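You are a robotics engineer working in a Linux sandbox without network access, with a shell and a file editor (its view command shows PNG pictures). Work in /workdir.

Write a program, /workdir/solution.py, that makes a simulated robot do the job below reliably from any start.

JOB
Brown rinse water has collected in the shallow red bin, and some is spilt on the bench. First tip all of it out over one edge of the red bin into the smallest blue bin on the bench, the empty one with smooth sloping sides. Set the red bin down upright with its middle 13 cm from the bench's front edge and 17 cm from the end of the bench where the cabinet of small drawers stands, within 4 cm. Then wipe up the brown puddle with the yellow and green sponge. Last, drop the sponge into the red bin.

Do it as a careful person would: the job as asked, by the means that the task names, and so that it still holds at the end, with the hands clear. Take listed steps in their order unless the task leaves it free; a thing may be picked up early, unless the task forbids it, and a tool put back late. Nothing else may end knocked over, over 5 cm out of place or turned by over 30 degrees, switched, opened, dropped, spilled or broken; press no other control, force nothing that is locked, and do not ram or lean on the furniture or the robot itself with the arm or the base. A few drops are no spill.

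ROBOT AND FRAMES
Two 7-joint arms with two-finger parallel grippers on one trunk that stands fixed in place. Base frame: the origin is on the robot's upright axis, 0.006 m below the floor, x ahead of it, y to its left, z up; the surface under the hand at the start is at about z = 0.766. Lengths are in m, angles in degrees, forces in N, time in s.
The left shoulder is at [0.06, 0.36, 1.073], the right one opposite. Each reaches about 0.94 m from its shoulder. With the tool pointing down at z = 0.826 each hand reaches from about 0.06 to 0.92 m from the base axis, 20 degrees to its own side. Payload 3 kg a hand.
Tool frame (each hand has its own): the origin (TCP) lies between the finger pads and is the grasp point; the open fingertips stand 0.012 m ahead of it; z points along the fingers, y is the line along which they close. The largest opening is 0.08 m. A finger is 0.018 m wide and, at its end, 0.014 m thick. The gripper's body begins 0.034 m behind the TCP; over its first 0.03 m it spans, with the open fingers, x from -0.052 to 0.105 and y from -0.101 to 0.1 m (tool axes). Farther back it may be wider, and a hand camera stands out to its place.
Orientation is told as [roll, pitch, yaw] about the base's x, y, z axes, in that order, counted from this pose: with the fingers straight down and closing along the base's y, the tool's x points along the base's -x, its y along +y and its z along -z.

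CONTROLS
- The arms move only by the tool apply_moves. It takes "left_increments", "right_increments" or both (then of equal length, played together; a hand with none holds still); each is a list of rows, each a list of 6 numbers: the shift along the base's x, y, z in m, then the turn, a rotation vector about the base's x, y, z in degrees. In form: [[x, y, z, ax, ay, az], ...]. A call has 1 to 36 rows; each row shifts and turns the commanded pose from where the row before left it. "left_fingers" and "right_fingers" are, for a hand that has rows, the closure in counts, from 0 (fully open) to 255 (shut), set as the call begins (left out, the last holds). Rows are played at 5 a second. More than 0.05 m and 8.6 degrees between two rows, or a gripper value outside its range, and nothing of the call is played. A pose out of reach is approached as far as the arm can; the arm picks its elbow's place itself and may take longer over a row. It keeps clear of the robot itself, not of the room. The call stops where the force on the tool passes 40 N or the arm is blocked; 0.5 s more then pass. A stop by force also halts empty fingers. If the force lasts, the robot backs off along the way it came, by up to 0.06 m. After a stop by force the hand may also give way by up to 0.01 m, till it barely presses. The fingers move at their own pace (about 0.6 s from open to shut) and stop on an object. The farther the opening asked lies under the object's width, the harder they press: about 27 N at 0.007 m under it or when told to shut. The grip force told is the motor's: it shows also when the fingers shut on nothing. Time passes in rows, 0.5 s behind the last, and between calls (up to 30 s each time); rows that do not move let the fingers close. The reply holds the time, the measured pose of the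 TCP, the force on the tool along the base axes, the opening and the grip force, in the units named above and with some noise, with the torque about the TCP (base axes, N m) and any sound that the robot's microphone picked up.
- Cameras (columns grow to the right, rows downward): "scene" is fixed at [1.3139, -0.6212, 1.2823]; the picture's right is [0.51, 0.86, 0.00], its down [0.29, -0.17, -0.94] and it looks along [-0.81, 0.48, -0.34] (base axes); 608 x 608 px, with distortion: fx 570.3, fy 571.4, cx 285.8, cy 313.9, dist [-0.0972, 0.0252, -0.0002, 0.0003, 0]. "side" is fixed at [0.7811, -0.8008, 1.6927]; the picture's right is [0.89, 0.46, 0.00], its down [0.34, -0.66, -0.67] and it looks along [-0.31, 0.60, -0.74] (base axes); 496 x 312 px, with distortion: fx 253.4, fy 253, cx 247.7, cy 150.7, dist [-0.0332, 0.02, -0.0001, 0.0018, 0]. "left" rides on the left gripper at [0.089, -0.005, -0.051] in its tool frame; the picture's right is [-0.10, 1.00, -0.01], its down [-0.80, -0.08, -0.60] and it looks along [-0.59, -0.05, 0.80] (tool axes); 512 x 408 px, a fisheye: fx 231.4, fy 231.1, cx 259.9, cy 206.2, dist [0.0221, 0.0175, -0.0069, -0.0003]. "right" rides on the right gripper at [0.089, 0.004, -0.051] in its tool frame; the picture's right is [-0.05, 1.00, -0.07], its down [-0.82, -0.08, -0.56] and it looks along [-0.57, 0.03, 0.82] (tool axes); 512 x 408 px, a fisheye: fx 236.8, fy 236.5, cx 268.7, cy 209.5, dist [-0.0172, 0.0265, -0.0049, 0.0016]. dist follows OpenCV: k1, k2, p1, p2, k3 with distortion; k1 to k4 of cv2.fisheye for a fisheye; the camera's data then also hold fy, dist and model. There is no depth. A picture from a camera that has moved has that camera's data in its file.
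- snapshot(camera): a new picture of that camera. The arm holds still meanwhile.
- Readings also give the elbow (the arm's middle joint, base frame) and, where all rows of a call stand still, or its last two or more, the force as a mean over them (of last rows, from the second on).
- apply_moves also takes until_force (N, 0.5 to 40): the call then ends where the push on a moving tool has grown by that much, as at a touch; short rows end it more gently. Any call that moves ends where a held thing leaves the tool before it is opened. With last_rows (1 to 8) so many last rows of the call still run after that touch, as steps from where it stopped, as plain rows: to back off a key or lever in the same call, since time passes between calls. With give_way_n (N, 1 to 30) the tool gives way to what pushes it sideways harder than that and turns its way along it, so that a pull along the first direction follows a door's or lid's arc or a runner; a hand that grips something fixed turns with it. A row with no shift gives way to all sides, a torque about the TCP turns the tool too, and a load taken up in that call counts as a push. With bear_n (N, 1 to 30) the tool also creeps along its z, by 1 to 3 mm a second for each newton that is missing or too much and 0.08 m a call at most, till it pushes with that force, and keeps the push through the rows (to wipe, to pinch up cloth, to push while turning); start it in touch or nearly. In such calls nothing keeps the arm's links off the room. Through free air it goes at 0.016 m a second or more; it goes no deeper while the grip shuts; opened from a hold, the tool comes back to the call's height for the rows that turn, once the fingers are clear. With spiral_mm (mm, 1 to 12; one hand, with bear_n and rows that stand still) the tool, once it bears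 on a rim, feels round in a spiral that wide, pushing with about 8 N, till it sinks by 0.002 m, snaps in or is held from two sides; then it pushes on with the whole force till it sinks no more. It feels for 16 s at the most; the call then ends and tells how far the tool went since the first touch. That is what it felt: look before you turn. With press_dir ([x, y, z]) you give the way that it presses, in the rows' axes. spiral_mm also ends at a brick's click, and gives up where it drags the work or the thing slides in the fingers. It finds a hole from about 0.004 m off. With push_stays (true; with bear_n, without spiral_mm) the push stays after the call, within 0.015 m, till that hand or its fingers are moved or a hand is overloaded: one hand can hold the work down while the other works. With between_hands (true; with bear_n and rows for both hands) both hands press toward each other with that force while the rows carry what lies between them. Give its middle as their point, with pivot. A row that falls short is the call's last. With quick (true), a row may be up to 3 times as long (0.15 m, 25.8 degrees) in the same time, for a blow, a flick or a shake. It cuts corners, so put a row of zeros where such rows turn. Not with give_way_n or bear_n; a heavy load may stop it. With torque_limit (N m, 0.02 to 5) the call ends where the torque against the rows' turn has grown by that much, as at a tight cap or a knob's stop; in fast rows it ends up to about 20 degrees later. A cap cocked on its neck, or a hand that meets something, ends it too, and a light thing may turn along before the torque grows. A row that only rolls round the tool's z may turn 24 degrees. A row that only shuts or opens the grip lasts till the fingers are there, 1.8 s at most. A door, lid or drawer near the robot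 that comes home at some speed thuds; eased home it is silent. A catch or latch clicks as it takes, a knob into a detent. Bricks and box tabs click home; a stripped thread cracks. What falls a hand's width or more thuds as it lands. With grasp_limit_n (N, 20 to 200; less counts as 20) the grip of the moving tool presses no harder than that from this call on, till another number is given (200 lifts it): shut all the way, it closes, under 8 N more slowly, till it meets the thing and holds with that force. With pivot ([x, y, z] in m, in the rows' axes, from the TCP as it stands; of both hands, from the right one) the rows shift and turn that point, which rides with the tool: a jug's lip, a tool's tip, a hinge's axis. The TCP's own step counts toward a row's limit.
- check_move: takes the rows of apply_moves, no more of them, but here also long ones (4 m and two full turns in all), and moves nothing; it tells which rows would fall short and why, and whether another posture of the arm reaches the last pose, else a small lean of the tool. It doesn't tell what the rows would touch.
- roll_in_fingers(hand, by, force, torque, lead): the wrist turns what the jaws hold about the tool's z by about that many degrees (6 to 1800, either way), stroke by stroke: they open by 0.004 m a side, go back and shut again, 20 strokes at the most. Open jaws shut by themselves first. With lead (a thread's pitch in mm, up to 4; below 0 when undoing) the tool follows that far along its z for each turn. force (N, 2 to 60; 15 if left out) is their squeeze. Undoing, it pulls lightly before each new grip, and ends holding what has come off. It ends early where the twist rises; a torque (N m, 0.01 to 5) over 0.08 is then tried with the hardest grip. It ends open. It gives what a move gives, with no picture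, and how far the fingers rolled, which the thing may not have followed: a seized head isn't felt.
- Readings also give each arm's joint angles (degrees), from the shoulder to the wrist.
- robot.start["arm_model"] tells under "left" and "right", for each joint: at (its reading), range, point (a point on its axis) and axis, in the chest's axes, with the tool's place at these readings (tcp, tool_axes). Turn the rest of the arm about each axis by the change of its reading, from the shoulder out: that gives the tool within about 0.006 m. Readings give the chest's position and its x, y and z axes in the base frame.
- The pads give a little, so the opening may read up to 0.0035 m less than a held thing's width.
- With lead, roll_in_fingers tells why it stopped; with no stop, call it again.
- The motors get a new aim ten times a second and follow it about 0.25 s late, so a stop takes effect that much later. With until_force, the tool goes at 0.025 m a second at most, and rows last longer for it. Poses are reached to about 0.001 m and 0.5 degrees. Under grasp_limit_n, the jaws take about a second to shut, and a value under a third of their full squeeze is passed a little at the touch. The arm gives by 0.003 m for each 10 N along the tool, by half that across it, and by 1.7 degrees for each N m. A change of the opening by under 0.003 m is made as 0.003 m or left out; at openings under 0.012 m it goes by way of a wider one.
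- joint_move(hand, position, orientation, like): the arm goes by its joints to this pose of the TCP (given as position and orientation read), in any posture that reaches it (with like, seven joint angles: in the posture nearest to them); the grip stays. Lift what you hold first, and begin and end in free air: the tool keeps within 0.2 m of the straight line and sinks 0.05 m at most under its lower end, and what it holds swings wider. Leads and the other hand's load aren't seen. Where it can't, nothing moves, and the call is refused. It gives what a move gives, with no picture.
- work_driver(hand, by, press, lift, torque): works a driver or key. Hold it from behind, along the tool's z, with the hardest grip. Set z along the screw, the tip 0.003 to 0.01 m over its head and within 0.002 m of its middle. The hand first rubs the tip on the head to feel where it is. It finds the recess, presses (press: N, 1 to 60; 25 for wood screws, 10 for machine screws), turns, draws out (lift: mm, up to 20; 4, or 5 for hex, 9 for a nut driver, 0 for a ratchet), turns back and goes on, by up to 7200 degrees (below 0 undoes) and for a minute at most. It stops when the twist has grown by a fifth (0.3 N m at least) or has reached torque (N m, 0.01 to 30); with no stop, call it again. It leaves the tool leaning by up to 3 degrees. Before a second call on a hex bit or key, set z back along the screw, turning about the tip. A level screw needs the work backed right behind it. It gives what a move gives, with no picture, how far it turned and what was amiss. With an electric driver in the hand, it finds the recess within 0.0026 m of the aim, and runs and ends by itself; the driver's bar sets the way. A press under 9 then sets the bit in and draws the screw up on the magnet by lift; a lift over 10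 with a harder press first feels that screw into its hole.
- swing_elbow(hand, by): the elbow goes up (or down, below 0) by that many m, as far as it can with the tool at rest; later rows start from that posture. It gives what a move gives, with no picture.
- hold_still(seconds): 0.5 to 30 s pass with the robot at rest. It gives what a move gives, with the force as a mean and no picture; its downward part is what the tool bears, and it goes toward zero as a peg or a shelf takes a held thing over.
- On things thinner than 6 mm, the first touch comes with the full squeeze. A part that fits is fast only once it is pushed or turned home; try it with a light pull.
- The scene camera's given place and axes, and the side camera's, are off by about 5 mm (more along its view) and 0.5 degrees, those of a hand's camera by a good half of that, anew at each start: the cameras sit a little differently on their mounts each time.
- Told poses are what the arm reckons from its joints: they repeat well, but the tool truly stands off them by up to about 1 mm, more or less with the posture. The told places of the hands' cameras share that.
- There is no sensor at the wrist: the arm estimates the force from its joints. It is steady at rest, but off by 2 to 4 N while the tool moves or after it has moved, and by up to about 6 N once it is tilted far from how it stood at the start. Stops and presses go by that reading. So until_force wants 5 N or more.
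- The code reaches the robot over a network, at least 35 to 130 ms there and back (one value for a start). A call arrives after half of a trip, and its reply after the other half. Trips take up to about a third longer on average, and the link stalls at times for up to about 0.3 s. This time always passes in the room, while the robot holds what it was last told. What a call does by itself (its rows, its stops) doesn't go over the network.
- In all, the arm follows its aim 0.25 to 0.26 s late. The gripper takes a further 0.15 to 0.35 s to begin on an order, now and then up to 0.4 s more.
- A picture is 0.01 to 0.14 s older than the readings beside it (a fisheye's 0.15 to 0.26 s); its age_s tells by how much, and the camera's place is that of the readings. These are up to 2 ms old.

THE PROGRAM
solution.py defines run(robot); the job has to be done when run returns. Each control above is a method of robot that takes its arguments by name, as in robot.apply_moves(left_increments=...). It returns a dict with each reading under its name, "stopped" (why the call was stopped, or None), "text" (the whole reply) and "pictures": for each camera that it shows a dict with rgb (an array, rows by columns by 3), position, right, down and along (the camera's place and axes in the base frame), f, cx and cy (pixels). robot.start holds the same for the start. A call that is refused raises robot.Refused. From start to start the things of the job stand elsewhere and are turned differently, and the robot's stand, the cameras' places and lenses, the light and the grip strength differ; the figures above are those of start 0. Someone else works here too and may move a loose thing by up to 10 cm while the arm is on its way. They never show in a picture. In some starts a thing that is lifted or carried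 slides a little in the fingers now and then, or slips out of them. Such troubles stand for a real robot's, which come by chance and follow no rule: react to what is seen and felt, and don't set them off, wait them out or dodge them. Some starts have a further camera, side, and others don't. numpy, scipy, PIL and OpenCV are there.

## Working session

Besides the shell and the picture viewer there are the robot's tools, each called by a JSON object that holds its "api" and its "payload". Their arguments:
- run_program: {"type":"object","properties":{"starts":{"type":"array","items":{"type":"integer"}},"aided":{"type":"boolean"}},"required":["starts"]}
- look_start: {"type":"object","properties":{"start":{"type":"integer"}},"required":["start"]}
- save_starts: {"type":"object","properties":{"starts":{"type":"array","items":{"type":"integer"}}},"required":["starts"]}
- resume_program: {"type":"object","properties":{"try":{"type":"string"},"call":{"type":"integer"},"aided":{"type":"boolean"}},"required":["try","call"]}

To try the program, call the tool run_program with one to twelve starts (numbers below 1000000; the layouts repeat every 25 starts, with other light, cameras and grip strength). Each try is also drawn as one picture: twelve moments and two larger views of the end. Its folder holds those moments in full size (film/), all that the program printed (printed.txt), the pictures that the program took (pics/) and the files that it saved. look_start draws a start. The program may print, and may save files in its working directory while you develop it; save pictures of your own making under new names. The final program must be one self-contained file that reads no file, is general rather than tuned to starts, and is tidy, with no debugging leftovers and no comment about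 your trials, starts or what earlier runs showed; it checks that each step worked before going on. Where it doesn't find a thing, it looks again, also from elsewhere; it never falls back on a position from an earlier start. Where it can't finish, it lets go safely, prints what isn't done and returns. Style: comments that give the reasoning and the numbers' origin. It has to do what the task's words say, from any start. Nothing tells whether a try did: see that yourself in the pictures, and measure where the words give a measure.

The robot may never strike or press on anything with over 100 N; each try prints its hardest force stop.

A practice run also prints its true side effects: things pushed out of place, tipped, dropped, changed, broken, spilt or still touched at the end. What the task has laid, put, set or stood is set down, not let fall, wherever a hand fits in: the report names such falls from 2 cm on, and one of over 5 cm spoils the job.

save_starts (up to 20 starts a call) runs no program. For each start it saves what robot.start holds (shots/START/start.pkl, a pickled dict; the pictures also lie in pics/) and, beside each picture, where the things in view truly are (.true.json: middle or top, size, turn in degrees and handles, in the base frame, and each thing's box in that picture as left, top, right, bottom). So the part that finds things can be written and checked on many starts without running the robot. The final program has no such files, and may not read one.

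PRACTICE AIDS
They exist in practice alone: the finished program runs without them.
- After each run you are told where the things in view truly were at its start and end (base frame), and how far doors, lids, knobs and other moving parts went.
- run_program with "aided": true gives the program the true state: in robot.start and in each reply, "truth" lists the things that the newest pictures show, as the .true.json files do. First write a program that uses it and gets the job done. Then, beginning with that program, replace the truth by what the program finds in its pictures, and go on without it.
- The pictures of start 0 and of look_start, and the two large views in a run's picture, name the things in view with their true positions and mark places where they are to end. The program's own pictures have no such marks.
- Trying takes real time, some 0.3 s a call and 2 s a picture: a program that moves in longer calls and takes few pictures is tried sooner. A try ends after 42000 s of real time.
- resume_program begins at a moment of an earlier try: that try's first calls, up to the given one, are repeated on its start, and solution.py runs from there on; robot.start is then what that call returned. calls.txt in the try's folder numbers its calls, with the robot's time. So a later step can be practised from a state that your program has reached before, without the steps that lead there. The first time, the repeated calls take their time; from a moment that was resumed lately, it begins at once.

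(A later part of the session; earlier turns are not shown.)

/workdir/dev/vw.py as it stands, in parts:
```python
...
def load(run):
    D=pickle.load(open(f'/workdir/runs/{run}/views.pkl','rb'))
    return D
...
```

{"api": "run_program", "payload": {"starts": [84,85,100,105,126,127,128,129,131,132,136,137], "aided": true}}

```text
start 84: the program ran to its end; ended at 161 s after 83 calls; force stops 0; side effects: none; picture: runs/025_start84/film.png
truly, at the start (base frame, m): red reject bin middle [0.563, 0.344, 0.804], turned 110.0 degrees; small blue parts bin middle [0.581, -0.071, 0.832], turned -90.0 degrees; packing bench front top [0.563, -0.428, 0.767], turned -93.0 degrees; sponge middle [0.594, -0.538, 0.783]
truly, at the end (base frame, m): red reject bin middle [0.601, 0.375, 0.804], turned 87.0 degrees; small blue parts bin middle [0.581, -0.071, 0.832], turned -90.0 degrees; packing bench front top [0.563, -0.428, 0.767], turned -93.0 degrees; sponge middle [0.6, 0.314, 0.787]; ring gauge middle [0.694, -0.404, 0.774], turned -92.0 degrees; no-go ring gauge middle [0.722, -0.455, 0.774], turned -100.0 degrees; tare key middle [0.77, 0.264, 0.831], slid to -0.0 (shut 0.0, open 0.002); scale power key middle [0.78, 0.219, 0.831], slid to -0.0 (shut 0.0, open 0.002); steel shaft middle [0.868, -0.257, 0.785], turned -10.0 degrees; parts scale middle [0.859, 0.335, 0.812], turned -77.0 degrees; steel shaft middle [0.894, -0.278, 0.785], turned -9.0 degrees; steel shaft middle [0.899, -0.238, 0.785], turned -3.0 degrees; steel shaft middle [0.879, -0.176, 0.79], turned 0.0 degrees; steel shaft middle [0.902, -0.223, 0.785], turned -6.0 degrees; steel shaft middle [0.911, -0.208, 0.79], turned -5.0 degrees; steel shaft middle [0.937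, -0.449, 0.799], turned 6.0 degrees
truly, parts that move: tare key slides from 0 (shut) to 2 (open) mm: -0 at the start, -0 to -0 on the way, -0 at the end; scale power key slides from 0 (shut) to 2 (open) mm: -0 at the start, -0 to -0 on the way, -0 at the end
The job is done.

start 85: the program ran to its end; ended at 163 s after 85 calls; force stops 0; side effects: none; picture: runs/025_start85/film.png
truly, at the start (base frame, m): red reject bin middle [0.593, 0.371, 0.789], turned 96.0 degrees; small blue parts bin middle [0.601, 0.008, 0.817], turned -79.0 degrees; packing bench front top [0.638, -0.346, 0.752], turned -85.0 degrees; sponge middle [0.713, -0.406, 0.768]
truly, at the end (base frame, m): red reject bin middle [0.556, 0.456, 0.789], turned 95.0 degrees; small blue parts bin middle [0.601, 0.008, 0.817], turned -79.0 degrees; packing bench front top [0.638, -0.346, 0.752], turned -85.0 degrees; sponge middle [0.566, 0.41, 0.772]; ring gauge middle [0.831, -0.326, 0.759], turned -75.0 degrees; no-go ring gauge middle [0.803, -0.437, 0.759], turned -70.0 degrees; scale power key middle [0.748, 0.376, 0.816], slid to -0.0 (shut 0.0, open 0.002); tare key middle [0.761, 0.42, 0.816], slid to -0.0 (shut 0.0, open 0.002); steel shaft middle [0.915, -0.133, 0.77], turned -2.0 degrees; steel shaft middle [0.943, -0.149, 0.77], turned 0.0 degrees; steel shaft middle [0.943, -0.11, 0.77], turned 5.0 degrees; steel shaft middle [0.993, -0.299, 0.784], turned 7.0 degrees; steel shaft middle [0.914, -0.051, 0.775], turned 8.0 degrees; steel shaft middle [0.944, -0.094, 0.77], turned 3.0 degrees; steel shaft middle [0.95, -0.078, 0.775], turned 4.0 degrees; nylon shaft rest middle [0.998, -0.344, 0.771], turned -83.0 degrees
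truly, parts that move: tare key slides from 0 (shut) to 2 (open) mm: -0 at the start, -0 to -0 on the way, -0 at the end; scale power key slides from 0 (shut) to 2 (open) mm: -0 at the start, -0 to -0 on the way, -0 at the end
The job is done.

start 100: the program ran to its end; ended at 159 s after 82 calls; force stops 0; side effects: none; picture: runs/025_start100/film.png
truly, at the start (base frame, m): red reject bin middle [0.555, 0.256, 0.801], turned 95.0 degrees; small blue parts bin middle [0.551, -0.086, 0.828], turned -92.0 degrees; packing bench front top [0.542, -0.449, 0.764], turned -93.0 degrees; sponge middle [0.619, -0.518, 0.78]
truly, at the end (base frame, m): red reject bin middle [0.573, 0.357, 0.801], turned 87.0 degrees; small blue parts bin middle [0.551, -0.086, 0.828], turned -92.0 degrees; packing bench front top [0.542, -0.449, 0.764], turned -93.0 degrees; sponge middle [0.577, 0.293, 0.784]; ring gauge middle [0.689, -0.441, 0.77], turned -137.0 degrees; no-go ring gauge middle [0.687, -0.554, 0.77], turned -126.0 degrees; tare key middle [0.733, 0.241, 0.828], slid to -0.0 (shut 0.0, open 0.002); scale power key middle [0.733, 0.195, 0.828], slid to -0.0 (shut 0.0, open 0.002); steel shaft middle [0.845, -0.275, 0.782], turned -10.0 degrees; steel shaft middle [0.871, -0.295, 0.782], turned -8.0 degrees; parts scale middle [0.836, 0.29, 0.808], turned -91.0 degrees; steel shaft middle [0.895, -0.43, 0.796], turned 10.0 degrees; steel shaft middle [0.876, -0.256, 0.782], turned -3.0 degrees; steel shaft middle [0.855, -0.194, 0.786], turned 0.0 degrees; steel shaft middle [0.879, -0.24, 0.782], turned -5.0 degrees; steel shaft middle [0.887, -0.225, 0.787], turned -4.0 degrees
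truly, parts that move: tare key slides from 0 (shut) to 2 (open) mm: -0 at the start, -0 to -0 on the way, -0 at the end; scale power key slides from 0 (shut) to 2 (open) mm: -0 at the start, -0 to -0 on the way, -0 at the end
The job is done.

start 105: the program ran to its end; ended at 154 s after 84 calls; force stops 0; side effects: none; picture: runs/025_start105/film.png
truly, at the start (base frame, m): red reject bin middle [0.554, 0.392, 0.8], turned 118.0 degrees; small blue parts bin middle [0.561, -0.04, 0.827], turned -91.0 degrees; packing bench front top [0.546, -0.404, 0.762], turned -92.0 degrees; sponge middle [0.557, -0.58, 0.779]; ring gauge middle [0.678, -0.364, 0.769], turned -119.0 degrees
truly, at the end (base frame, m): red reject bin middle [0.572, 0.398, 0.8], turned 88.0 degrees; small blue parts bin middle [0.561, -0.04, 0.827], turned -91.0 degrees; packing bench front top [0.546, -0.404, 0.762], turned -92.0 degrees; sponge middle [0.572, 0.333, 0.783]; ring gauge middle [0.678, -0.364, 0.769], turned -119.0 degrees; no-go ring gauge middle [0.69, -0.436, 0.769], turned -55.0 degrees; tare key middle [0.782, 0.294, 0.826], slid to -0.0 (shut 0.0, open 0.002); scale power key middle [0.797, 0.25, 0.826], slid to -0.0 (shut 0.0, open 0.002); steel shaft middle [0.849, -0.229, 0.781], turned -10.0 degrees; steel shaft middle [0.875, -0.249, 0.781], turned -8.0 degrees; steel shaft middle [0.88, -0.209, 0.781], turned -3.0 degrees; parts scale middle [0.862, 0.374, 0.807], turned -71.0 degrees; steel shaft middle [0.859, -0.147, 0.785], turned 1.0 degrees; steel shaft middle [0.883, -0.193, 0.781], turned -5.0 degrees; steel shaft middle [0.891, -0.178, 0.786], turned -4.0 degrees; steel shaft middle [0.897, -0.159, 0.781], turned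 8.0 degrees
truly, parts that move: tare key slides from 0 (shut) to 2 (open) mm: -0 at the start, -0 to -0 on the way, -0 at the end; scale power key slides from 0 (shut) to 2 (open) mm: -0 at the start, -0 to -0 on the way, -0 at the end
The job is done.

start 126: the program ran to its end; ended at 161 s after 83 calls; force stops 0; side effects: none; picture: runs/025_start126/film.png
truly, at the start (base frame, m): red reject bin middle [0.546, 0.387, 0.802], turned -94.0 degrees; small blue parts bin middle [0.543, -0.07, 0.83], turned -93.0 degrees; packing bench front top [0.515, -0.412, 0.765], turned -95.0 degrees; sponge middle [0.455, -0.496, 0.781]; ring gauge middle [0.704, -0.373, 0.772], turned -140.0 degrees
truly, at the end (base frame, m): red reject bin middle [0.571, 0.386, 0.802], turned -95.0 degrees; small blue parts bin middle [0.543, -0.07, 0.83], turned -93.0 degrees; packing bench front top [0.515, -0.412, 0.765], turned -95.0 degrees; sponge middle [0.567, 0.325, 0.785]; ring gauge middle [0.704, -0.373, 0.772], turned -140.0 degrees; no-go ring gauge middle [0.644, -0.501, 0.772], turned -120.0 degrees; tare key middle [0.725, 0.271, 0.829], slid to -0.0 (shut 0.0, open 0.002); scale power key middle [0.722, 0.225, 0.829], slid to -0.0 (shut 0.0, open 0.002); steel shaft middle [0.825, -0.25, 0.783], turned -12.0 degrees; steel shaft middle [0.84, -0.442, 0.797], turned 8.0 degrees; steel shaft middle [0.85, -0.271, 0.783], turned -10.0 degrees; parts scale middle [0.829, 0.315, 0.81], turned -93.0 degrees; steel shaft middle [0.856, -0.231, 0.783], turned -5.0 degrees; nylon shaft rest middle [0.845, -0.486, 0.784], turned -82.0 degrees; steel shaft middle [0.838, -0.168, 0.788], turned -2.0 degrees; steel shaft middle [0.86,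 -0.216, 0.783], turned -7.0 degrees
truly, parts that move: tare key slides from 0 (shut) to 2 (open) mm: -0 at the start, -0 to -0 on the way, -0 at the end; scale power key slides from 0 (shut) to 2 (open) mm: -0 at the start, -0 to -0 on the way, -0 at the end
The job is done.

start 127: the program ran to its end; ended at 164 s after 84 calls; force stops 0; side effects: none; picture: runs/025_start127/film.png
truly, at the start (base frame, m): red reject bin middle [0.621, 0.373, 0.794], turned 113.0 degrees; small blue parts bin middle [0.616, -0.058, 0.822], turned -95.0 degrees; packing bench front top [0.608, -0.42, 0.757], turned -92.0 degrees; sponge middle [0.603, -0.562, 0.773]; tare key middle [0.824, 0.267, 0.821], slid to -0.0 (shut 0.0, open 0.002); scale power key middle [0.834, 0.223, 0.821], slid to -0.0 (shut 0.0, open 0.002)
truly, at the end (base frame, m): red reject bin middle [0.625, 0.386, 0.794], turned 88.0 degrees; small blue parts bin middle [0.616, -0.058, 0.822], turned -95.0 degrees; packing bench front top [0.608, -0.42, 0.757], turned -92.0 degrees; sponge middle [0.626, 0.328, 0.777]; ring gauge middle [0.726, -0.402, 0.764], turned -95.0 degrees; no-go ring gauge middle [0.776, -0.525, 0.764], turned -143.0 degrees; tare key middle [0.824, 0.267, 0.821], slid to -0.0 (shut 0.0, open 0.002); scale power key middle [0.834, 0.223, 0.821], slid to -0.0 (shut 0.0, open 0.002); steel shaft middle [0.909, -0.242, 0.775], turned -9.0 degrees; steel shaft middle [0.935, -0.262, 0.775], turned -7.0 degrees; steel shaft middle [0.939, -0.222, 0.775], turned -2.0 degrees; parts scale middle [0.912, 0.339, 0.802], turned -77.0 degrees; steel shaft middle [0.918, -0.16, 0.78], turned 1.0 degrees; steel shaft middle [0.943, -0.206, 0.775],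 turned -4.0 degrees; steel shaft middle [0.95, -0.191, 0.781], turned -3.0 degrees; steel shaft middle [0.95, -0.15, 0.785], turned -2.0 degrees
truly, parts that move: tare key slides from 0 (shut) to 2 (open) mm: -0 at the start, -0 to -0 on the way, -0 at the end; scale power key slides from 0 (shut) to 2 (open) mm: -0 at the start, -0 to -0 on the way, -0 at the end
The job is done.

start 128: the program ran to its end; ended at 118 s after 62 calls; force stops 1, the hardest at 40 N; side effects: sponge was laid on the spill, not wiped over it; picture: runs/025_start128/film.png
truly, at the start (base frame, m): red reject bin middle [0.374, 0.473, 0.807], turned -75.0 degrees; small blue parts bin middle [0.37, 0.061, 0.835], turned -79.0 degrees; packing bench front top [0.42, -0.339, 0.77], turned -85.0 degrees; sponge middle [0.404, -0.5, 0.786]; tare key middle [0.547, 0.386, 0.834], slid to -0.0 (shut 0.0, open 0.002); scale power key middle [0.558, 0.341, 0.834], slid to -0.0 (shut 0.0, open 0.002)
truly, at the end (base frame, m): red reject bin middle [0.374, 0.473, 0.807], turned -74.0 degrees; small blue parts bin middle [0.37, 0.061, 0.835], turned -79.0 degrees; packing bench front top [0.42, -0.339, 0.77], turned -85.0 degrees; sponge middle [0.404, -0.5, 0.786]; tare key middle [0.547, 0.386, 0.834], slid to -0.0 (shut 0.0, open 0.002); scale power key middle [0.558, 0.341, 0.834], slid to -0.0 (shut 0.0, open 0.002); parts scale middle [0.636, 0.457, 0.815], turned -77.0 degrees
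truly, parts that move: tare key slides from 0 (shut) to 2 (open) mm: -0 at the start, -0 to -0 on the way, -0 at the end; scale power key slides from 0 (shut) to 2 (open) mm: -0 at the start, -0 to -0 on the way, -0 at the end; top left parts cabinet drawer slides from 0 (shut) to 125 (open) mm: 0 at the start, 0 to 0 on the way, 0 at the end
Trying to set the red bin down at its place: the left hand did not get to [0.269 0.453 0.865].
Trying to set the red bin down at its place: the left hand did not get to [0.269 0.453 0.865].
Trying to set the red bin down at its place: the left hand did not get to [0.269 0.453 0.865].
Trying to set the red bin down at its place: the left hand did not get to [0.269 0.453 0.865].
Not done: set the red bin down at its place; wipe up the puddle; drop the sponge into the red bin; see that the red bin is still at its place.

start 129: the program ran to its end; ended at 159 s after 82 calls; force stops 0; side effects: none; picture: runs/025_start129/film.png
truly, at the start (base frame, m): red reject bin middle [0.562, 0.344, 0.794], turned -60.0 degrees; small blue parts bin middle [0.542, -0.114, 0.821], turned -98.0 degrees; packing bench front top [0.514, -0.468, 0.756], turned -95.0 degrees; sponge middle [0.607, -0.419, 0.773]; scale power key middle [0.774, 0.179, 0.82], slid to -0.0 (shut 0.0, open 0.002); tare key middle [0.776, 0.225, 0.82], slid to -0.0 (shut 0.0, open 0.002)
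truly, at the end (base frame, m): red reject bin middle [0.581, 0.334, 0.794], turned -95.0 degrees; small blue parts bin middle [0.542, -0.114, 0.821], turned -98.0 degrees; packing bench front top [0.514, -0.468, 0.756], turned -95.0 degrees; sponge middle [0.583, 0.273, 0.777]; ring gauge middle [0.669, -0.5, 0.763], turned -125.0 degrees; no-go ring gauge middle [0.637, -0.569, 0.763], turned -143.0 degrees; scale power key middle [0.774, 0.179, 0.82], slid to -0.0 (shut 0.0, open 0.002); steel shaft middle [0.825, -0.309, 0.775], turned -12.0 degrees; steel shaft middle [0.853, -0.471, 0.789], turned -9.0 degrees; steel shaft middle [0.85, -0.33, 0.775], turned -11.0 degrees; dull steel blank middle [0.839, -0.559, 0.79], turned -9.0 degrees; nylon shaft rest middle [0.846, -0.515, 0.775], turned -99.0 degrees; steel shaft middle [0.856, -0.291, 0.775], turned -5.0 degrees; steel shaft middle [0.838, -0.227, 0.779], turned -2.0 degrees; steel shaft middle [0.86, -0.275, 0.775], turned -8.0 degrees; steel shaft middle [0.869, -0.26, 0.78], turned -7.0 degrees
truly, parts that move: scale power key slides from 0 (shut) to 2 (open) mm: -0 at the start, -0 to -0 on the way, -0 at the end; tare key slides from 0 (shut) to 2 (open) mm: -0 at the start, -0 to -0 on the way, -0 at the end
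The job is done.

start 131: the program ran to its end; ended at 192 s after 107 calls; force stops 0; side effects: none; picture: runs/025_start131/film.png
truly, at the start (base frame, m): red reject bin middle [0.6, 0.359, 0.797], turned -89.0 degrees; small blue parts bin middle [0.587, -0.107, 0.825], turned -101.0 degrees; packing bench front top [0.55, -0.464, 0.76], turned -97.0 degrees; sponge middle [0.48, -0.585, 0.776]; scale power key middle [0.788, 0.261, 0.824], slid to -0.0 (shut 0.0, open 0.002)
truly, at the end (base frame, m): red reject bin middle [0.631, 0.34, 0.797], turned -96.0 degrees; small blue parts bin middle [0.587, -0.107, 0.825], turned -101.0 degrees; packing bench front top [0.55, -0.464, 0.76], turned -97.0 degrees; sponge middle [0.627, 0.282, 0.78]; ring gauge middle [0.702, -0.452, 0.767], turned -100.0 degrees; scale power key middle [0.788, 0.261, 0.824], slid to -0.0 (shut 0.0, open 0.002); tare key middle [0.809, 0.302, 0.824], slid to -0.0 (shut 0.0, open 0.002); no-go ring gauge middle [0.735, -0.587, 0.767], turned -101.0 degrees; steel shaft middle [0.865, -0.312, 0.778], turned -14.0 degrees; steel shaft middle [0.889, -0.334, 0.778], turned -12.0 degrees; steel shaft middle [0.897, -0.295, 0.778], turned -7.0 degrees; steel shaft middle [0.881, -0.231, 0.783], turned -4.0 degrees; parts scale middle [0.923, 0.299, 0.805], turned -117.0 degrees; steel shaft middle [0.901, -0.279, 0.778], turned -9.0 degrees; steel shaft middle [0.91, -0.265, 0.783], turned -8.0 degrees; steel shaft middle [0.923, -0.509, 0.792], turned -14.0 degrees
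truly, parts that move: scale power key slides from 0 (shut) to 2 (open) mm: -0 at the start, -0 to -0 on the way, -0 at the end; tare key slides from 0 (shut) to 2 (open) mm: -0 at the start, -0 to -0 on the way, -0 at the end
Trying to tip the water into the blue bin: the left hand stopped in row 8 (left hand): the held thing left the tool; the commanded pose is now the measured one.
The job is done.

start 132: the program ran to its end; ended at 162 s after 83 calls; force stops 0; side effects: none; picture: runs/025_start132/film.png
truly, at the start (base frame, m): red reject bin middle [0.493, 0.32, 0.789], turned -110.0 degrees; small blue parts bin middle [0.542, -0.029, 0.817], turned -91.0 degrees; packing bench front top [0.558, -0.378, 0.752], turned -87.0 degrees; sponge middle [0.493, -0.455, 0.768]
truly, at the end (base frame, m): red reject bin middle [0.513, 0.425, 0.789], turned -87.0 degrees; small blue parts bin middle [0.542, -0.029, 0.817], turned -91.0 degrees; packing bench front top [0.558, -0.378, 0.752], turned -87.0 degrees; sponge middle [0.521, 0.361, 0.772]; no-go ring gauge middle [0.709, -0.421, 0.759], turned -101.0 degrees; ring gauge middle [0.751, -0.36, 0.759], turned -130.0 degrees; tare key middle [0.721, 0.334, 0.816], slid to -0.0 (shut 0.0, open 0.002); steel shaft middle [0.843, -0.176, 0.77], turned -4.0 degrees; steel shaft middle [0.871, -0.193, 0.77], turned -2.0 degrees; steel shaft middle [0.872, -0.154, 0.77], turned 3.0 degrees; steel shaft middle [0.845, -0.094, 0.775], turned 6.0 degrees; steel shaft middle [0.874, -0.138, 0.77], turned 1.0 degrees; steel shaft middle [0.88, -0.122, 0.775], turned 1.0 degrees; parts scale middle [0.825, 0.379, 0.797], turned -93.0 degrees; steel shaft middle [0.948, -0.312,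 0.784], turned -1.0 degrees; steel shaft middle [0.885, -0.102, 0.77], turned 13.0 degrees
truly, parts that move: tare key slides from 0 (shut) to 2 (open) mm: -0 at the start, -0 to -0 on the way, -0 at the end; scale power key slides from 0 (shut) to 2 (open) mm: -0 at the start, -0 to -0 on the way, -0 at the end
The job is done.

start 136: the program ran to its end; ended at 153 s after 84 calls; force stops 0; side effects: none; picture: runs/025_start136/film.png
truly, at the start (base frame, m): red reject bin middle [0.607, 0.42, 0.807], turned -91.0 degrees; small blue parts bin middle [0.614, 0.006, 0.835], turned 95.0 degrees; packing bench front top [0.633, -0.399, 0.77], turned -89.0 degrees; sponge middle [0.708, -0.51, 0.786]; tare key middle [0.777, 0.305, 0.834], slid to -0.0 (shut 0.0, open 0.002); scale power key middle [0.78, 0.26, 0.834], slid to -0.0 (shut 0.0, open 0.002)
truly, at the end (base frame, m): red reject bin middle [0.605, 0.4, 0.807], turned -88.0 degrees; small blue parts bin middle [0.614, 0.006, 0.835], turned 95.0 degrees; packing bench front top [0.633, -0.399, 0.77], turned -89.0 degrees; sponge middle [0.609, 0.336, 0.79]; ring gauge middle [0.783, -0.388, 0.777], turned -40.0 degrees; tare key middle [0.777, 0.305, 0.834], slid to -0.0 (shut 0.0, open 0.002); scale power key middle [0.78, 0.26, 0.834], slid to -0.0 (shut 0.0, open 0.002); no-go ring gauge middle [0.86, -0.456, 0.777], turned -43.0 degrees; steel shaft middle [0.923, -0.204, 0.788], turned -6.0 degrees; steel shaft middle [0.95, -0.222, 0.788], turned -4.0 degrees; parts scale middle [0.877, 0.36, 0.815], turned -87.0 degrees; steel shaft middle [0.952, -0.183, 0.788], turned 1.0 degrees; steel shaft middle [0.927, -0.122, 0.793], turned 4.0 degrees; steel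 shaft middle [0.955, -0.167, 0.788], turned -1.0 degrees; steel shaft middle [0.961, -0.151, 0.793], turned 0.0 degrees; steel shaft middle [0.967, -0.131, 0.788], turned 12.0 degrees
truly, parts that move: tare key slides from 0 (shut) to 2 (open) mm: -0 at the start, -0 to -0 on the way, -0 at the end; scale power key slides from 0 (shut) to 2 (open) mm: -0 at the start, -0 to -0 on the way, -0 at the end
The job is done.

start 137: the program ran to its end; ended at 153 s after 83 calls; force stops 0; side effects: none; picture: runs/025_start137/film.png
truly, at the start (base frame, m): red reject bin middle [0.575, 0.393, 0.805], turned 83.0 degrees; small blue parts bin middle [0.534, -0.039, 0.832], turned -90.0 degrees; packing bench front top [0.522, -0.39, 0.767], turned -92.0 degrees; sponge middle [0.56, -0.467, 0.783]; scale power key middle [0.741, 0.31, 0.831], slid to -0.0 (shut 0.0, open 0.002); tare key middle [0.75, 0.355, 0.831], slid to -0.0 (shut 0.0, open 0.002)
truly, at the end (base frame, m): red reject bin middle [0.542, 0.414, 0.805], turned 88.0 degrees; small blue parts bin middle [0.534, -0.039, 0.832], turned -90.0 degrees; packing bench front top [0.522, -0.39, 0.767], turned -92.0 degrees; sponge middle [0.542, 0.351, 0.787]; ring gauge middle [0.659, -0.345, 0.774], turned -122.0 degrees; no-go ring gauge middle [0.674, -0.508, 0.774], turned -62.0 degrees; tare key middle [0.75, 0.355, 0.831], slid to -0.0 (shut 0.0, open 0.002); scale power key middle [0.741, 0.31, 0.831], slid to -0.0 (shut 0.0, open 0.002); steel shaft middle [0.823, -0.212, 0.786], turned -9.0 degrees; steel shaft middle [0.849, -0.232, 0.786], turned -7.0 degrees; steel shaft middle [0.853, -0.192, 0.786], turned -2.0 degrees; steel shaft middle [0.832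, -0.13, 0.79], turned 1.0 degrees; steel shaft middle [0.856, -0.177, 0.786], turned -4.0 degrees; steel shaft middle [0.864, -0.162, 0.791], turned -3.0 degrees; dull steel blank middle [0.871, -0.473, 0.801], turned -25.0 degrees; parts scale middle [0.859, 0.385, 0.812], turned -100.0 degrees
truly, parts that move: scale power key slides from 0 (shut) to 2 (open) mm: -0 at the start, -0 to -0 on the way, -0 at the end; tare key slides from 0 (shut) to 2 (open) mm: -0 at the start, -0 to -0 on the way, -0 at the end
The job is done.
```

```bash
cd /workdir; grep -v "fit_shape\|snap\|TRUE" runs/025_start128/log.txt | sed 's/ F \[[^]]*\]//; s/ w [0-9.]* g [0-9.]*//; s/t=[0-9.]* ([0-9]*) //' | cut -c1-200; grep -h real runs/025*/log.txt | tr '\n' ' '
```

```text
1 survey l [0.5994, 0.5504, 1.115] [0.1, 25.2, -0.2] q [-5, 20, -15, 84, -3, 101, -20]  
3 survey r [0.6002, -0.4205, 1.1165] [0.0, 24.7, 0.1] q [9, 15, -16, 91, 1, 100, -8]  
    find_bench [0.1943, 0.6169, 0.766] yaw 5.9 tilt 0.0
5 survey r [0.6003, -0.4203, 1.1164] [0.0, 24.7, 0.1] q [9, 15, -16, 91, 1, 100, -8]  
6 survey r [0.4443, -0.3983, 0.8379] [-0.1, 0.4, 0.0] q [13, 3, -18, 158, 3, 19, -8]  
7 survey r [0.445, -0.3977, 0.7822] [0.0, 0.0, 0.0] q [7, 15, -9, 156, 16, 9, -17] STOP stopped in row 21 (right hand): the force on the tool passed its limit at 40 N (the readings are from after the 
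8 survey r [0.4443, -0.3977, 0.9859] [0.1, 0.0, 0.0] q [11, -22, -17, 155, -8, 47, 1]  EXTRA {'stops so far': '1, the hardest at 40 N'}
    find_bench [0.1978, 0.6167, 0.7702] yaw 5.8 tilt 0.0
    find_brown [(587, [0.056, -0.931], [0.104, -0.865])]
9 empty>find_blue_bin r [0.3943, -0.0263, 1.1902] [-0.1, 19.9, 0.1] q [29, -6, 10, 107, 13, 96, 38]  EXTRA {'stops so far': '1, the hardest at 40 N'}
    find_blue_bin ('[0.3715, 0.0649, 0.7699] yaw 10.6 tilt 0.0', [0.93])
11 empty r [0.2781, -0.3983, 1.2196] [30.0, -0.2, -0.2] q [14, -65, -27, 144, 6, 97, 2]  EXTRA {'stops so far': '1, the hardest at 40 N'}
12 empty>take>aim_at>find l [0.3174, 0.4275, 1.0703] [0.1, 27.5, -0.1] q [-1, -33, -9, 148, -8, 92, -6]  EXTRA {'stops so far': '1, the hardest at 40 N'}
14 empty>take>aim_at l [0.3611, 0.5186, 1.0261] [-0.1, 0.2, -74.3] q [9, -42, -36, 158, -27, 62, -80]  EXTRA {'stops so far': '1, the hardest at 40 N'}
16 empty>take>aim_at l [0.3611, 0.5185, 1.0261] [-0.1, 0.2, -74.2] q [9, -42, -36, 158, -27, 62, -80]  EXTRA {'stops so far': '1, the hardest at 40 N'}
17 empty>take>aim_at l [0.3134, 0.4566, 0.8722] [-0.1, 0.3, -74.8] q [-76, -58, 79, 173, 74, 59, -142]  EXTRA {'stops so far': '1, the hardest at 40 N'}
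19 empty>take l [0.3141, 0.4562, 0.8195] [-0.2, -0.2, -74.3] q [-87, -51, 95, 170, 87, 51, -148]  EXTRA {'stops so far': '1, the hardest at 40 N'}
21 empty>take>centre_wall l [0.3139, 0.4562, 0.8196] [0.3, -0.2, -74.3] q [-87, -51, 95, 170, 88, 51, -149]  EXTRA {'stops so far': '1, the hardest at 40 N'}
22 empty>take>centre_wall l [0.3065, 0.4541, 0.8201] [0.3, -0.2, -74.3] q [-85, -51, 94, 172, 88, 50, -149]  EXTRA {'stops so far': '1, the hardest at 40 N'}
23 empty>take>centre_wall l [0.3102, 0.4553, 0.8202] [0.3, -0.2, -74.3] q [-86, -51, 95, 171, 88, 50, -149]  EXTRA {'stops so far': '1, the hardest at 40 N'}
24 empty>take>centre_wall l [0.3102, 0.4553, 0.8202] [0.3, -0.2, -74.3] q [-86, -51, 95, 171, 88, 50, -149]  EXTRA {'stops so far': '1, the hardest at 40 N'}
25 empty>take l [0.3101, 0.4553, 0.8202] [0.2, -0.2, -74.3] q [-86, -51, 95, 171, 88, 50, -149]  EXTRA {'stops so far': '1, the hardest at 40 N'}
27 empty>take l [0.3136, 0.4568, 0.9945] [-0.2, -0.3, -74.4] q [-71, -71, 52, 168, 50, 79, -136]  EXTRA {'stops so far': '1, the hardest at 40 N'}
29 empty l [0.3308, -0.0594, 0.9948] [0.1, 0.3, -79.5] q [-41, -77, 77, 127, 72, 92, -69]  EXTRA {'stops so far': '1, the hardest at 40 N'}
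32 empty>tip l [0.3365, -0.0947, 1.0153] [0.1, -44.9, -79.2] q [-30, -69, 79, 145, 115, 71, -86]  EXTRA {'stops so far': '1, the hardest at 40 N'}
33 empty>tip l [0.325, -0.0346, 1.0397] [-1.2, -75.9, -78.6] q [-22, -64, 76, 164, 147, 81, -110]  EXTRA {'stops so far': '1, the hardest at 40 N'}
34 empty>tip l [0.3105, 0.0387, 1.0509] [-179.7, -73.8, 100.0] q [23, -16, 7, 174, 134, 93, -162]  EXTRA {'stops so far': '1, the hardest at 40 N'}
35 empty l [0.3109, 0.0388, 1.0511] [-179.7, -73.8, 100.0] q [23, -16, 7, 174, 134, 93, -162]  EXTRA {'stops so far': '1, the hardest at 40 N'}
36 empty>tip l [0.3311, -0.0594, 0.9956] [0.0, -0.1, -79.3] q [19, -3, 38, 134, 3, 49, -24]  EXTRA {'stops so far': '1, the hardest at 40 N'}
39 empty l [0.2679, 0.4527, 0.9957] [0.1, 0.1, -84.6] q [-70, -84, 49, 174, 48, 88, -150]  EXTRA {'stops so far': '1, the hardest at 40 N'}
40 empty>find_blue_bin r [0.3723, 0.016, 1.19] [-0.2, 20.2, 0.1] q [29, -4, 14, 104, 15, 95, 43]  EXTRA {'stops so far': '1, the hardest at 40 N'}
    find_blue_bin ('[0.3726, 0.0643, 0.7698] yaw 10.4 tilt 0.0', [0.93, 0.94])
42 place>set_down l [0.2698, 0.4525, 0.995] [-0.2, 0.1, -84.0] q [-70, -83, 49, 173, 49, 88, -149]  EXTRA {'stops so far': '1, the hardest at 40 N'}
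43 place>set_down l [0.2709, 0.4539, 0.9667] [-0.2, 0.0, -84.0] q [-80, -99, 63, 174, 64, 102, -158]  EXTRA {'left hand out of reach, approached as far as the arm can': 'row 3 (row 3: joint 2, 4 at it
44 make_safe l [0.2714, 0.4534, 0.9959] [-0.4, 0.0, -84.0] q [-79, -92, 54, 172, 55, 98, -156]  EXTRA {'stops so far': '1, the hardest at 40 N'}
45 make_safe l [0.3131, 0.4572, 0.9949] [0.2, 0.0, -74.6] q [-79, -82, 58, 166, 57, 90, -143]  EXTRA {'stops so far': '1, the hardest at 40 N'}
46 place>set_down l [0.2696, 0.4525, 0.9955] [-0.2, -0.1, -83.8] q [-74, -87, 51, 173, 51, 92, -152]  EXTRA {'stops so far': '1, the hardest at 40 N'}
47 place>set_down l [0.2711, 0.4532, 0.9683] [-0.2, -0.2, -83.7] q [-80, -99, 63, 174, 64, 102, -158]  EXTRA {'left hand out of reach, approached as far as the arm can': 'row 3 (row 3: joint 2, 4 at i
48 make_safe l [0.271, 0.4539, 0.9956] [-0.2, -0.1, -83.8] q [-79, -92, 54, 172, 55, 97, -156]  EXTRA {'stops so far': '1, the hardest at 40 N'}
49 make_safe l [0.3141, 0.4558, 0.9951] [0.2, -0.1, -74.6] q [-79, -82, 58, 166, 57, 90, -142]  EXTRA {'stops so far': '1, the hardest at 40 N'}
50 place>set_down l [0.2688, 0.4528, 0.9948] [-0.3, -0.1, -84.1] q [-73, -87, 51, 173, 51, 91, -152]  EXTRA {'stops so far': '1, the hardest at 40 N'}
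51 place>set_down l [0.2697, 0.4536, 0.9692] [-0.3, -0.2, -84.1] q [-80, -99, 62, 174, 63, 102, -158]  EXTRA {'left hand out of reach, approached as far as the arm can': 'row 3 (row 3: joint 2, 4 at i
52 make_safe l [0.2699, 0.4542, 0.9952] [-0.3, -0.1, -84.0] q [-78, -92, 54, 172, 55, 97, -156]  EXTRA {'stops so far': '1, the hardest at 40 N'}
53 make_safe l [0.3141, 0.4556, 0.9953] [0.1, 0.0, -74.5] q [-79, -82, 58, 166, 57, 90, -142]  EXTRA {'stops so far': '1, the hardest at 40 N'}
54 place>set_down l [0.2693, 0.4532, 0.9958] [-0.3, -0.1, -83.9] q [-73, -87, 51, 173, 51, 91, -152]  EXTRA {'stops so far': '1, the hardest at 40 N'}
55 place>set_down l [0.2708, 0.4538, 0.9691] [-0.2, -0.1, -84.1] q [-80, -99, 62, 174, 63, 102, -158]  EXTRA {'left hand out of reach, approached as far as the arm can': 'row 3 (row 3: joint 2, 4 at i
56 let_go>make_safe l [0.2704, 0.4543, 0.9957] [-0.2, 0.0, -84.1] q [-78, -92, 54, 172, 55, 97, -156]  EXTRA {'stops so far': '1, the hardest at 40 N'}
57 let_go>make_safe l [0.314, 0.4555, 0.9948] [0.1, 0.0, -74.7] q [-79, -82, 58, 166, 57, 90, -142]  EXTRA {'stops so far': '1, the hardest at 40 N'}
58 let_go>set_down l [0.3138, 0.457, 0.9956] [-0.1, 0.0, -74.1] q [-80, -82, 58, 166, 57, 90, -142]  EXTRA {'stops so far': '1, the hardest at 40 N'}
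59 let_go>set_down l [0.3137, 0.4559, 0.8652] [-0.1, 0.0, -74.1] q [-80, -74, 86, 172, 84, 75, -145]  EXTRA {'stops so far': '1, the hardest at 40 N'}
60 let_go>set_down l [0.3136, 0.4562, 0.8201] [0.1, -0.2, -74.5] q [-84, -71, 98, 170, 95, 70, -148] STOP stopped in row 18 (left hand): the force on the tool changed by as much as was asked; the comm
61 let_go>set_down l [0.3136, 0.4562, 0.8201] [0.1, -0.2, -74.4] q [-84, -71, 98, 170, 95, 70, -148]  EXTRA {'stops so far': '1, the hardest at 40 N'}
62 let_go>set_down l [0.3132, 0.4563, 0.9904] [0.2, -0.2, -74.4] q [-78, -82, 58, 167, 57, 89, -142]  EXTRA {'stops so far': '1, the hardest at 40 N'}
real 6940
real 11607 real 11168 real 12118 real 12221 real 6940 real 11694 real 13716 real 11891 real 11379 real 11132 real 12041 real 12148 
```

View /workdir/runs/025_start128/film.png

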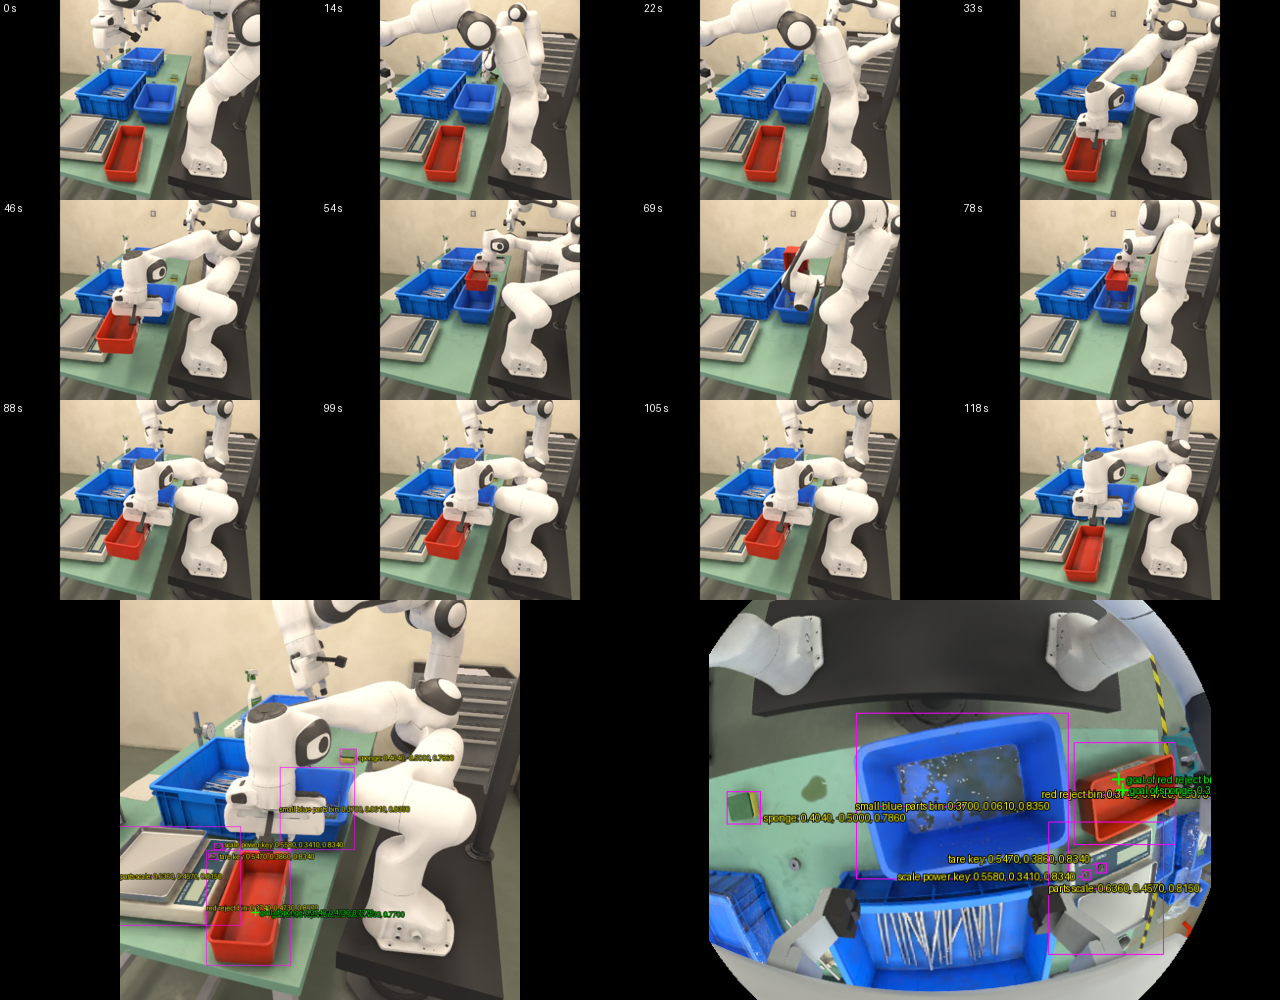

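{"api": "save_starts", "payload": {"starts": [150,151,152,153,154,155,156,157,158,159,160,161,162,175,176,177,178,179,180,181]}}

```text
shots/150: start.pkl, pics/000_scene.true.json, pics/000_right.true.json, pics/000_left.true.json, pics/000_side.true.json
shots/151: start.pkl, pics/000_scene.true.json, pics/000_right.true.json, pics/000_left.true.json, pics/000_side.true.json
shots/152: start.pkl, pics/000_scene.true.json, pics/000_right.true.json, pics/000_left.true.json, pics/000_side.true.json
shots/153: start.pkl, pics/000_scene.true.json, pics/000_right.true.json, pics/000_left.true.json, pics/000_side.true.json
shots/154: start.pkl, pics/000_scene.true.json, pics/000_right.true.json, pics/000_left.true.json, pics/000_side.true.json
shots/155: start.pkl, pics/000_scene.true.json, pics/000_right.true.json, pics/000_left.true.json, pics/000_side.true.json
shots/156: start.pkl, pics/000_scene.true.json, pics/000_right.true.json, pics/000_left.true.json, pics/000_side.true.json
shots/157: start.pkl, pics/000_scene.true.json, pics/000_right.true.json, pics/000_left.true.json, pics/000_side.true.json
shots/158: start.pkl, pics/000_scene.true.json, pics/000_right.true.json, pics/000_left.true.json, pics/000_side.true.json
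shots/159: start.pkl, pics/000_scene.true.json, pics/000_right.true.json, pics/000_left.true.json, pics/000_side.true.json
shots/160: start.pkl, pics/000_scene.true.json, pics/000_right.true.json, pics/000_left.true.json, pics/000_side.true.json
shots/161: start.pkl, pics/000_scene.true.json, pics/000_right.true.json, pics/000_left.true.json, pics/000_side.true.json
shots/162: start.pkl, pics/000_scene.true.json, pics/000_right.true.json, pics/000_left.true.json, pics/000_side.true.json
shots/175: start.pkl, pics/000_scene.true.json, pics/000_right.true.json, pics/000_left.true.json, pics/000_side.true.json
shots/176: start.pkl, pics/000_scene.true.json, pics/000_right.true.json, pics/000_left.true.json, pics/000_side.true.json
shots/177: start.pkl, pics/000_scene.true.json, pics/000_right.true.json, pics/000_left.true.json, pics/000_side.true.json
shots/178: start.pkl, pics/000_scene.true.json, pics/000_right.true.json, pics/000_left.true.json, pics/000_side.true.json
shots/179: start.pkl, pics/000_scene.true.json, pics/000_right.true.json, pics/000_left.true.json, pics/000_side.true.json
shots/180: start.pkl, pics/000_scene.true.json, pics/000_right.true.json, pics/000_left.true.json, pics/000_side.true.json
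shots/181: start.pkl, pics/000_scene.true.json, pics/000_right.true.json, pics/000_left.true.json, pics/000_side.true.json
```

```bash
cd /workdir && cat > dev/stands.py <<'EOF'
import json,glob,os,numpy as np,pickle
R={}
for p in glob.glob('/workdir/shots/*'):
    n=int(os.path.basename(p)); T={}
    for f in glob.glob(p+'/**/*.true.json',recursive=True):
        j=json.load(open(f)); j=j if isinstance(j,list) else j.get('things',j)
        for t in j: T[t['name']]=t
    b=T.get('packing bench front'); 
    if b: R[n]=np.r_[b['top'][:2],b['yaw']]
    else: print('no bench',n)
same=0
for n in sorted(R):
    d=R[n]-R.get(n%25,np.nan)
    if n>=25:
        if np.abs(d).max()<.002: same+=1
        else: print(n,n%25,R[n],d.round(3))
print('same',same)
EOF
python3 dev/stands.py
```

```text
same 20
```

{"api": "save_starts", "payload": {"starts": [128,203,228,253,278,303,328,353,378,403,428,453,207,232,257,282,210,235,260,285]}}

```text
shots/128: start.pkl, pics/000_scene.true.json, pics/000_right.true.json, pics/000_left.true.json, pics/000_side.true.json
shots/203: start.pkl, pics/000_scene.true.json, pics/000_right.true.json, pics/000_left.true.json, pics/000_side.true.json
shots/228: start.pkl, pics/000_scene.true.json, pics/000_right.true.json, pics/000_left.true.json, pics/000_side.true.json
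shots/253: start.pkl, pics/000_scene.true.json, pics/000_right.true.json, pics/000_left.true.json, pics/000_side.true.json
shots/278: start.pkl, pics/000_scene.true.json, pics/000_right.true.json, pics/000_left.true.json, pics/000_side.true.json
shots/303: start.pkl, pics/000_scene.true.json, pics/000_right.true.json, pics/000_left.true.json, pics/000_side.true.json
shots/328: start.pkl, pics/000_scene.true.json, pics/000_right.true.json, pics/000_left.true.json, pics/000_side.true.json
shots/353: start.pkl, pics/000_scene.true.json, pics/000_right.true.json, pics/000_left.true.json, pics/000_side.true.json
shots/378: start.pkl, pics/000_scene.true.json, pics/000_right.true.json, pics/000_left.true.json, pics/000_side.true.json
shots/403: start.pkl, pics/000_scene.true.json, pics/000_right.true.json, pics/000_left.true.json, pics/000_side.true.json
shots/428: start.pkl, pics/000_scene.true.json, pics/000_right.true.json, pics/000_left.true.json, pics/000_side.true.json
shots/453: start.pkl, pics/000_scene.true.json, pics/000_right.true.json, pics/000_left.true.json, pics/000_side.true.json
shots/207: start.pkl, pics/000_scene.true.json, pics/000_right.true.json, pics/000_left.true.json, pics/000_side.true.json
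shots/232: start.pkl, pics/000_scene.true.json, pics/000_right.true.json, pics/000_left.true.json, pics/000_side.true.json
shots/257: start.pkl, pics/000_scene.true.json, pics/000_right.true.json, pics/000_left.true.json, pics/000_side.true.json
shots/282: start.pkl, pics/000_scene.true.json, pics/000_right.true.json, pics/000_left.true.json, pics/000_side.true.json
shots/210: start.pkl, pics/000_scene.true.json, pics/000_right.true.json, pics/000_left.true.json, pics/000_side.true.json
shots/235: start.pkl, pics/000_scene.true.json, pics/000_right.true.json, pics/000_left.true.json, pics/000_side.true.json
shots/260: start.pkl, pics/000_scene.true.json, pics/000_right.true.json, pics/000_left.true.json, pics/000_side.true.json
shots/285: start.pkl, pics/000_scene.true.json, pics/000_right.true.json, pics/000_left.true.json, pics/000_side.true.json
```

{"api": "save_starts", "payload": {"starts": [1000,1001,1002,1004,1005,1006,1008,1009,1011,1012,50025,50026,50027,50029,50030,50031,50033,50034,50036,50037]}}

```text
shots/1000: start.pkl, pics/000_scene.true.json, pics/000_right.true.json, pics/000_left.true.json, pics/000_side.true.json
shots/1001: start.pkl, pics/000_scene.true.json, pics/000_right.true.json, pics/000_left.true.json, pics/000_side.true.json
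shots/1002: start.pkl, pics/000_scene.true.json, pics/000_right.true.json, pics/000_left.true.json, pics/000_side.true.json
shots/1004: start.pkl, pics/000_scene.true.json, pics/000_right.true.json, pics/000_left.true.json, pics/000_side.true.json
shots/1005: start.pkl, pics/000_scene.true.json, pics/000_right.true.json, pics/000_left.true.json, pics/000_side.true.json
shots/1006: start.pkl, pics/000_scene.true.json, pics/000_right.true.json, pics/000_left.true.json, pics/000_side.true.json
shots/1008: start.pkl, pics/000_scene.true.json, pics/000_right.true.json, pics/000_left.true.json, pics/000_side.true.json
shots/1009: start.pkl, pics/000_scene.true.json, pics/000_right.true.json, pics/000_left.true.json, pics/000_side.true.json
shots/1011: start.pkl, pics/000_scene.true.json, pics/000_right.true.json, pics/000_left.true.json, pics/000_side.true.json
shots/1012: start.pkl, pics/000_scene.true.json, pics/000_right.true.json, pics/000_left.true.json, pics/000_side.true.json
shots/50025: start.pkl, pics/000_scene.true.json, pics/000_right.true.json, pics/000_left.true.json, pics/000_side.true.json
shots/50026: start.pkl, pics/000_scene.true.json, pics/000_right.true.json, pics/000_left.true.json, pics/000_side.true.json
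shots/50027: start.pkl, pics/000_scene.true.json, pics/000_right.true.json, pics/000_left.true.json, pics/000_side.true.json
shots/50029: start.pkl, pics/000_scene.true.json, pics/000_right.true.json, pics/000_left.true.json, pics/000_side.true.json
shots/50030: start.pkl, pics/000_scene.true.json, pics/000_right.true.json, pics/000_left.true.json, pics/000_side.true.json
shots/50031: start.pkl, pics/000_scene.true.json, pics/000_right.true.json, pics/000_left.true.json, pics/000_side.true.json
shots/50033: start.pkl, pics/000_scene.true.json, pics/000_right.true.json, pics/000_left.true.json, pics/000_side.true.json
shots/50034: start.pkl, pics/000_scene.true.json, pics/000_right.true.json, pics/000_left.true.json, pics/000_side.true.json
shots/50036: start.pkl, pics/000_scene.true.json, pics/000_right.true.json, pics/000_left.true.json, pics/000_side.true.json
shots/50037: start.pkl, pics/000_scene.true.json, pics/000_right.true.json, pics/000_left.true.json, pics/000_side.true.json
```

{"api": "save_starts", "payload": {"starts": [900000,900001,900002,900003,900004,900005,900006,900007,900008,900009,900010,900011,900012,4003,4007,4010,4028,4032,4035,4053]}}

```text
shots/900000: start.pkl, pics/000_scene.true.json, pics/000_right.true.json, pics/000_left.true.json, pics/000_side.true.json
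shots/900001: start.pkl, pics/000_scene.true.json, pics/000_right.true.json, pics/000_left.true.json, pics/000_side.true.json
shots/900002: start.pkl, pics/000_scene.true.json, pics/000_right.true.json, pics/000_left.true.json, pics/000_side.true.json
shots/900003: start.pkl, pics/000_scene.true.json, pics/000_right.true.json, pics/000_left.true.json, pics/000_side.true.json
shots/900004: start.pkl, pics/000_scene.true.json, pics/000_right.true.json, pics/000_left.true.json, pics/000_side.true.json
shots/900005: start.pkl, pics/000_scene.true.json, pics/000_right.true.json, pics/000_left.true.json, pics/000_side.true.json
shots/900006: start.pkl, pics/000_scene.true.json, pics/000_right.true.json, pics/000_left.true.json, pics/000_side.true.json
shots/900007: start.pkl, pics/000_scene.true.json, pics/000_right.true.json, pics/000_left.true.json, pics/000_side.true.json
shots/900008: start.pkl, pics/000_scene.true.json, pics/000_right.true.json, pics/000_left.true.json, pics/000_side.true.json
shots/900009: start.pkl, pics/000_scene.true.json, pics/000_right.true.json, pics/000_left.true.json, pics/000_side.true.json
shots/900010: start.pkl, pics/000_scene.true.json, pics/000_right.true.json, pics/000_left.true.json, pics/000_side.true.json
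shots/900011: start.pkl, pics/000_scene.true.json, pics/000_right.true.json, pics/000_left.true.json, pics/000_side.true.json
shots/900012: start.pkl, pics/000_scene.true.json, pics/000_right.true.json, pics/000_left.true.json, pics/000_side.true.json
shots/4003: start.pkl, pics/000_scene.true.json, pics/000_right.true.json, pics/000_left.true.json, pics/000_side.true.json
shots/4007: start.pkl, pics/000_scene.true.json, pics/000_right.true.json, pics/000_left.true.json, pics/000_side.true.json
shots/4010: start.pkl, pics/000_scene.true.json, pics/000_right.true.json, pics/000_left.true.json, pics/000_side.true.json
shots/4028: start.pkl, pics/000_scene.true.json, pics/000_right.true.json, pics/000_left.true.json, pics/000_side.true.json
shots/4032: start.pkl, pics/000_scene.true.json, pics/000_right.true.json, pics/000_left.true.json, pics/000_side.true.json
shots/4035: start.pkl, pics/000_scene.true.json, pics/000_right.true.json, pics/000_left.true.json, pics/000_side.true.json
shots/4053: start.pkl, pics/000_scene.true.json, pics/000_right.true.json, pics/000_left.true.json, pics/000_side.true.json
```

```bash
cd /workdir && python3 dev/stands.py
```

```text
128 3 [  0.42   -0.339 -85.   ] [-0.154  0.035  0.   ]
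203 3 [  0.42   -0.339 -85.   ] [-0.154  0.035  0.   ]
253 3 [  0.42   -0.339 -85.   ] [-0.154  0.035  0.   ]
278 3 [  0.42   -0.339 -85.   ] [-0.154  0.035  0.   ]
303 3 [  0.42   -0.339 -85.   ] [-0.154  0.035  0.   ]
328 3 [  0.42   -0.339 -85.   ] [-0.154  0.035  0.   ]
353 3 [  0.569  -0.324 -85.   ] [-0.005  0.05   0.   ]
4053 3 [  0.42   -0.339 -85.   ] [-0.154  0.035  0.   ]
900003 3 [  0.42   -0.339 -85.   ] [-0.154  0.035  0.   ]
same 71
```

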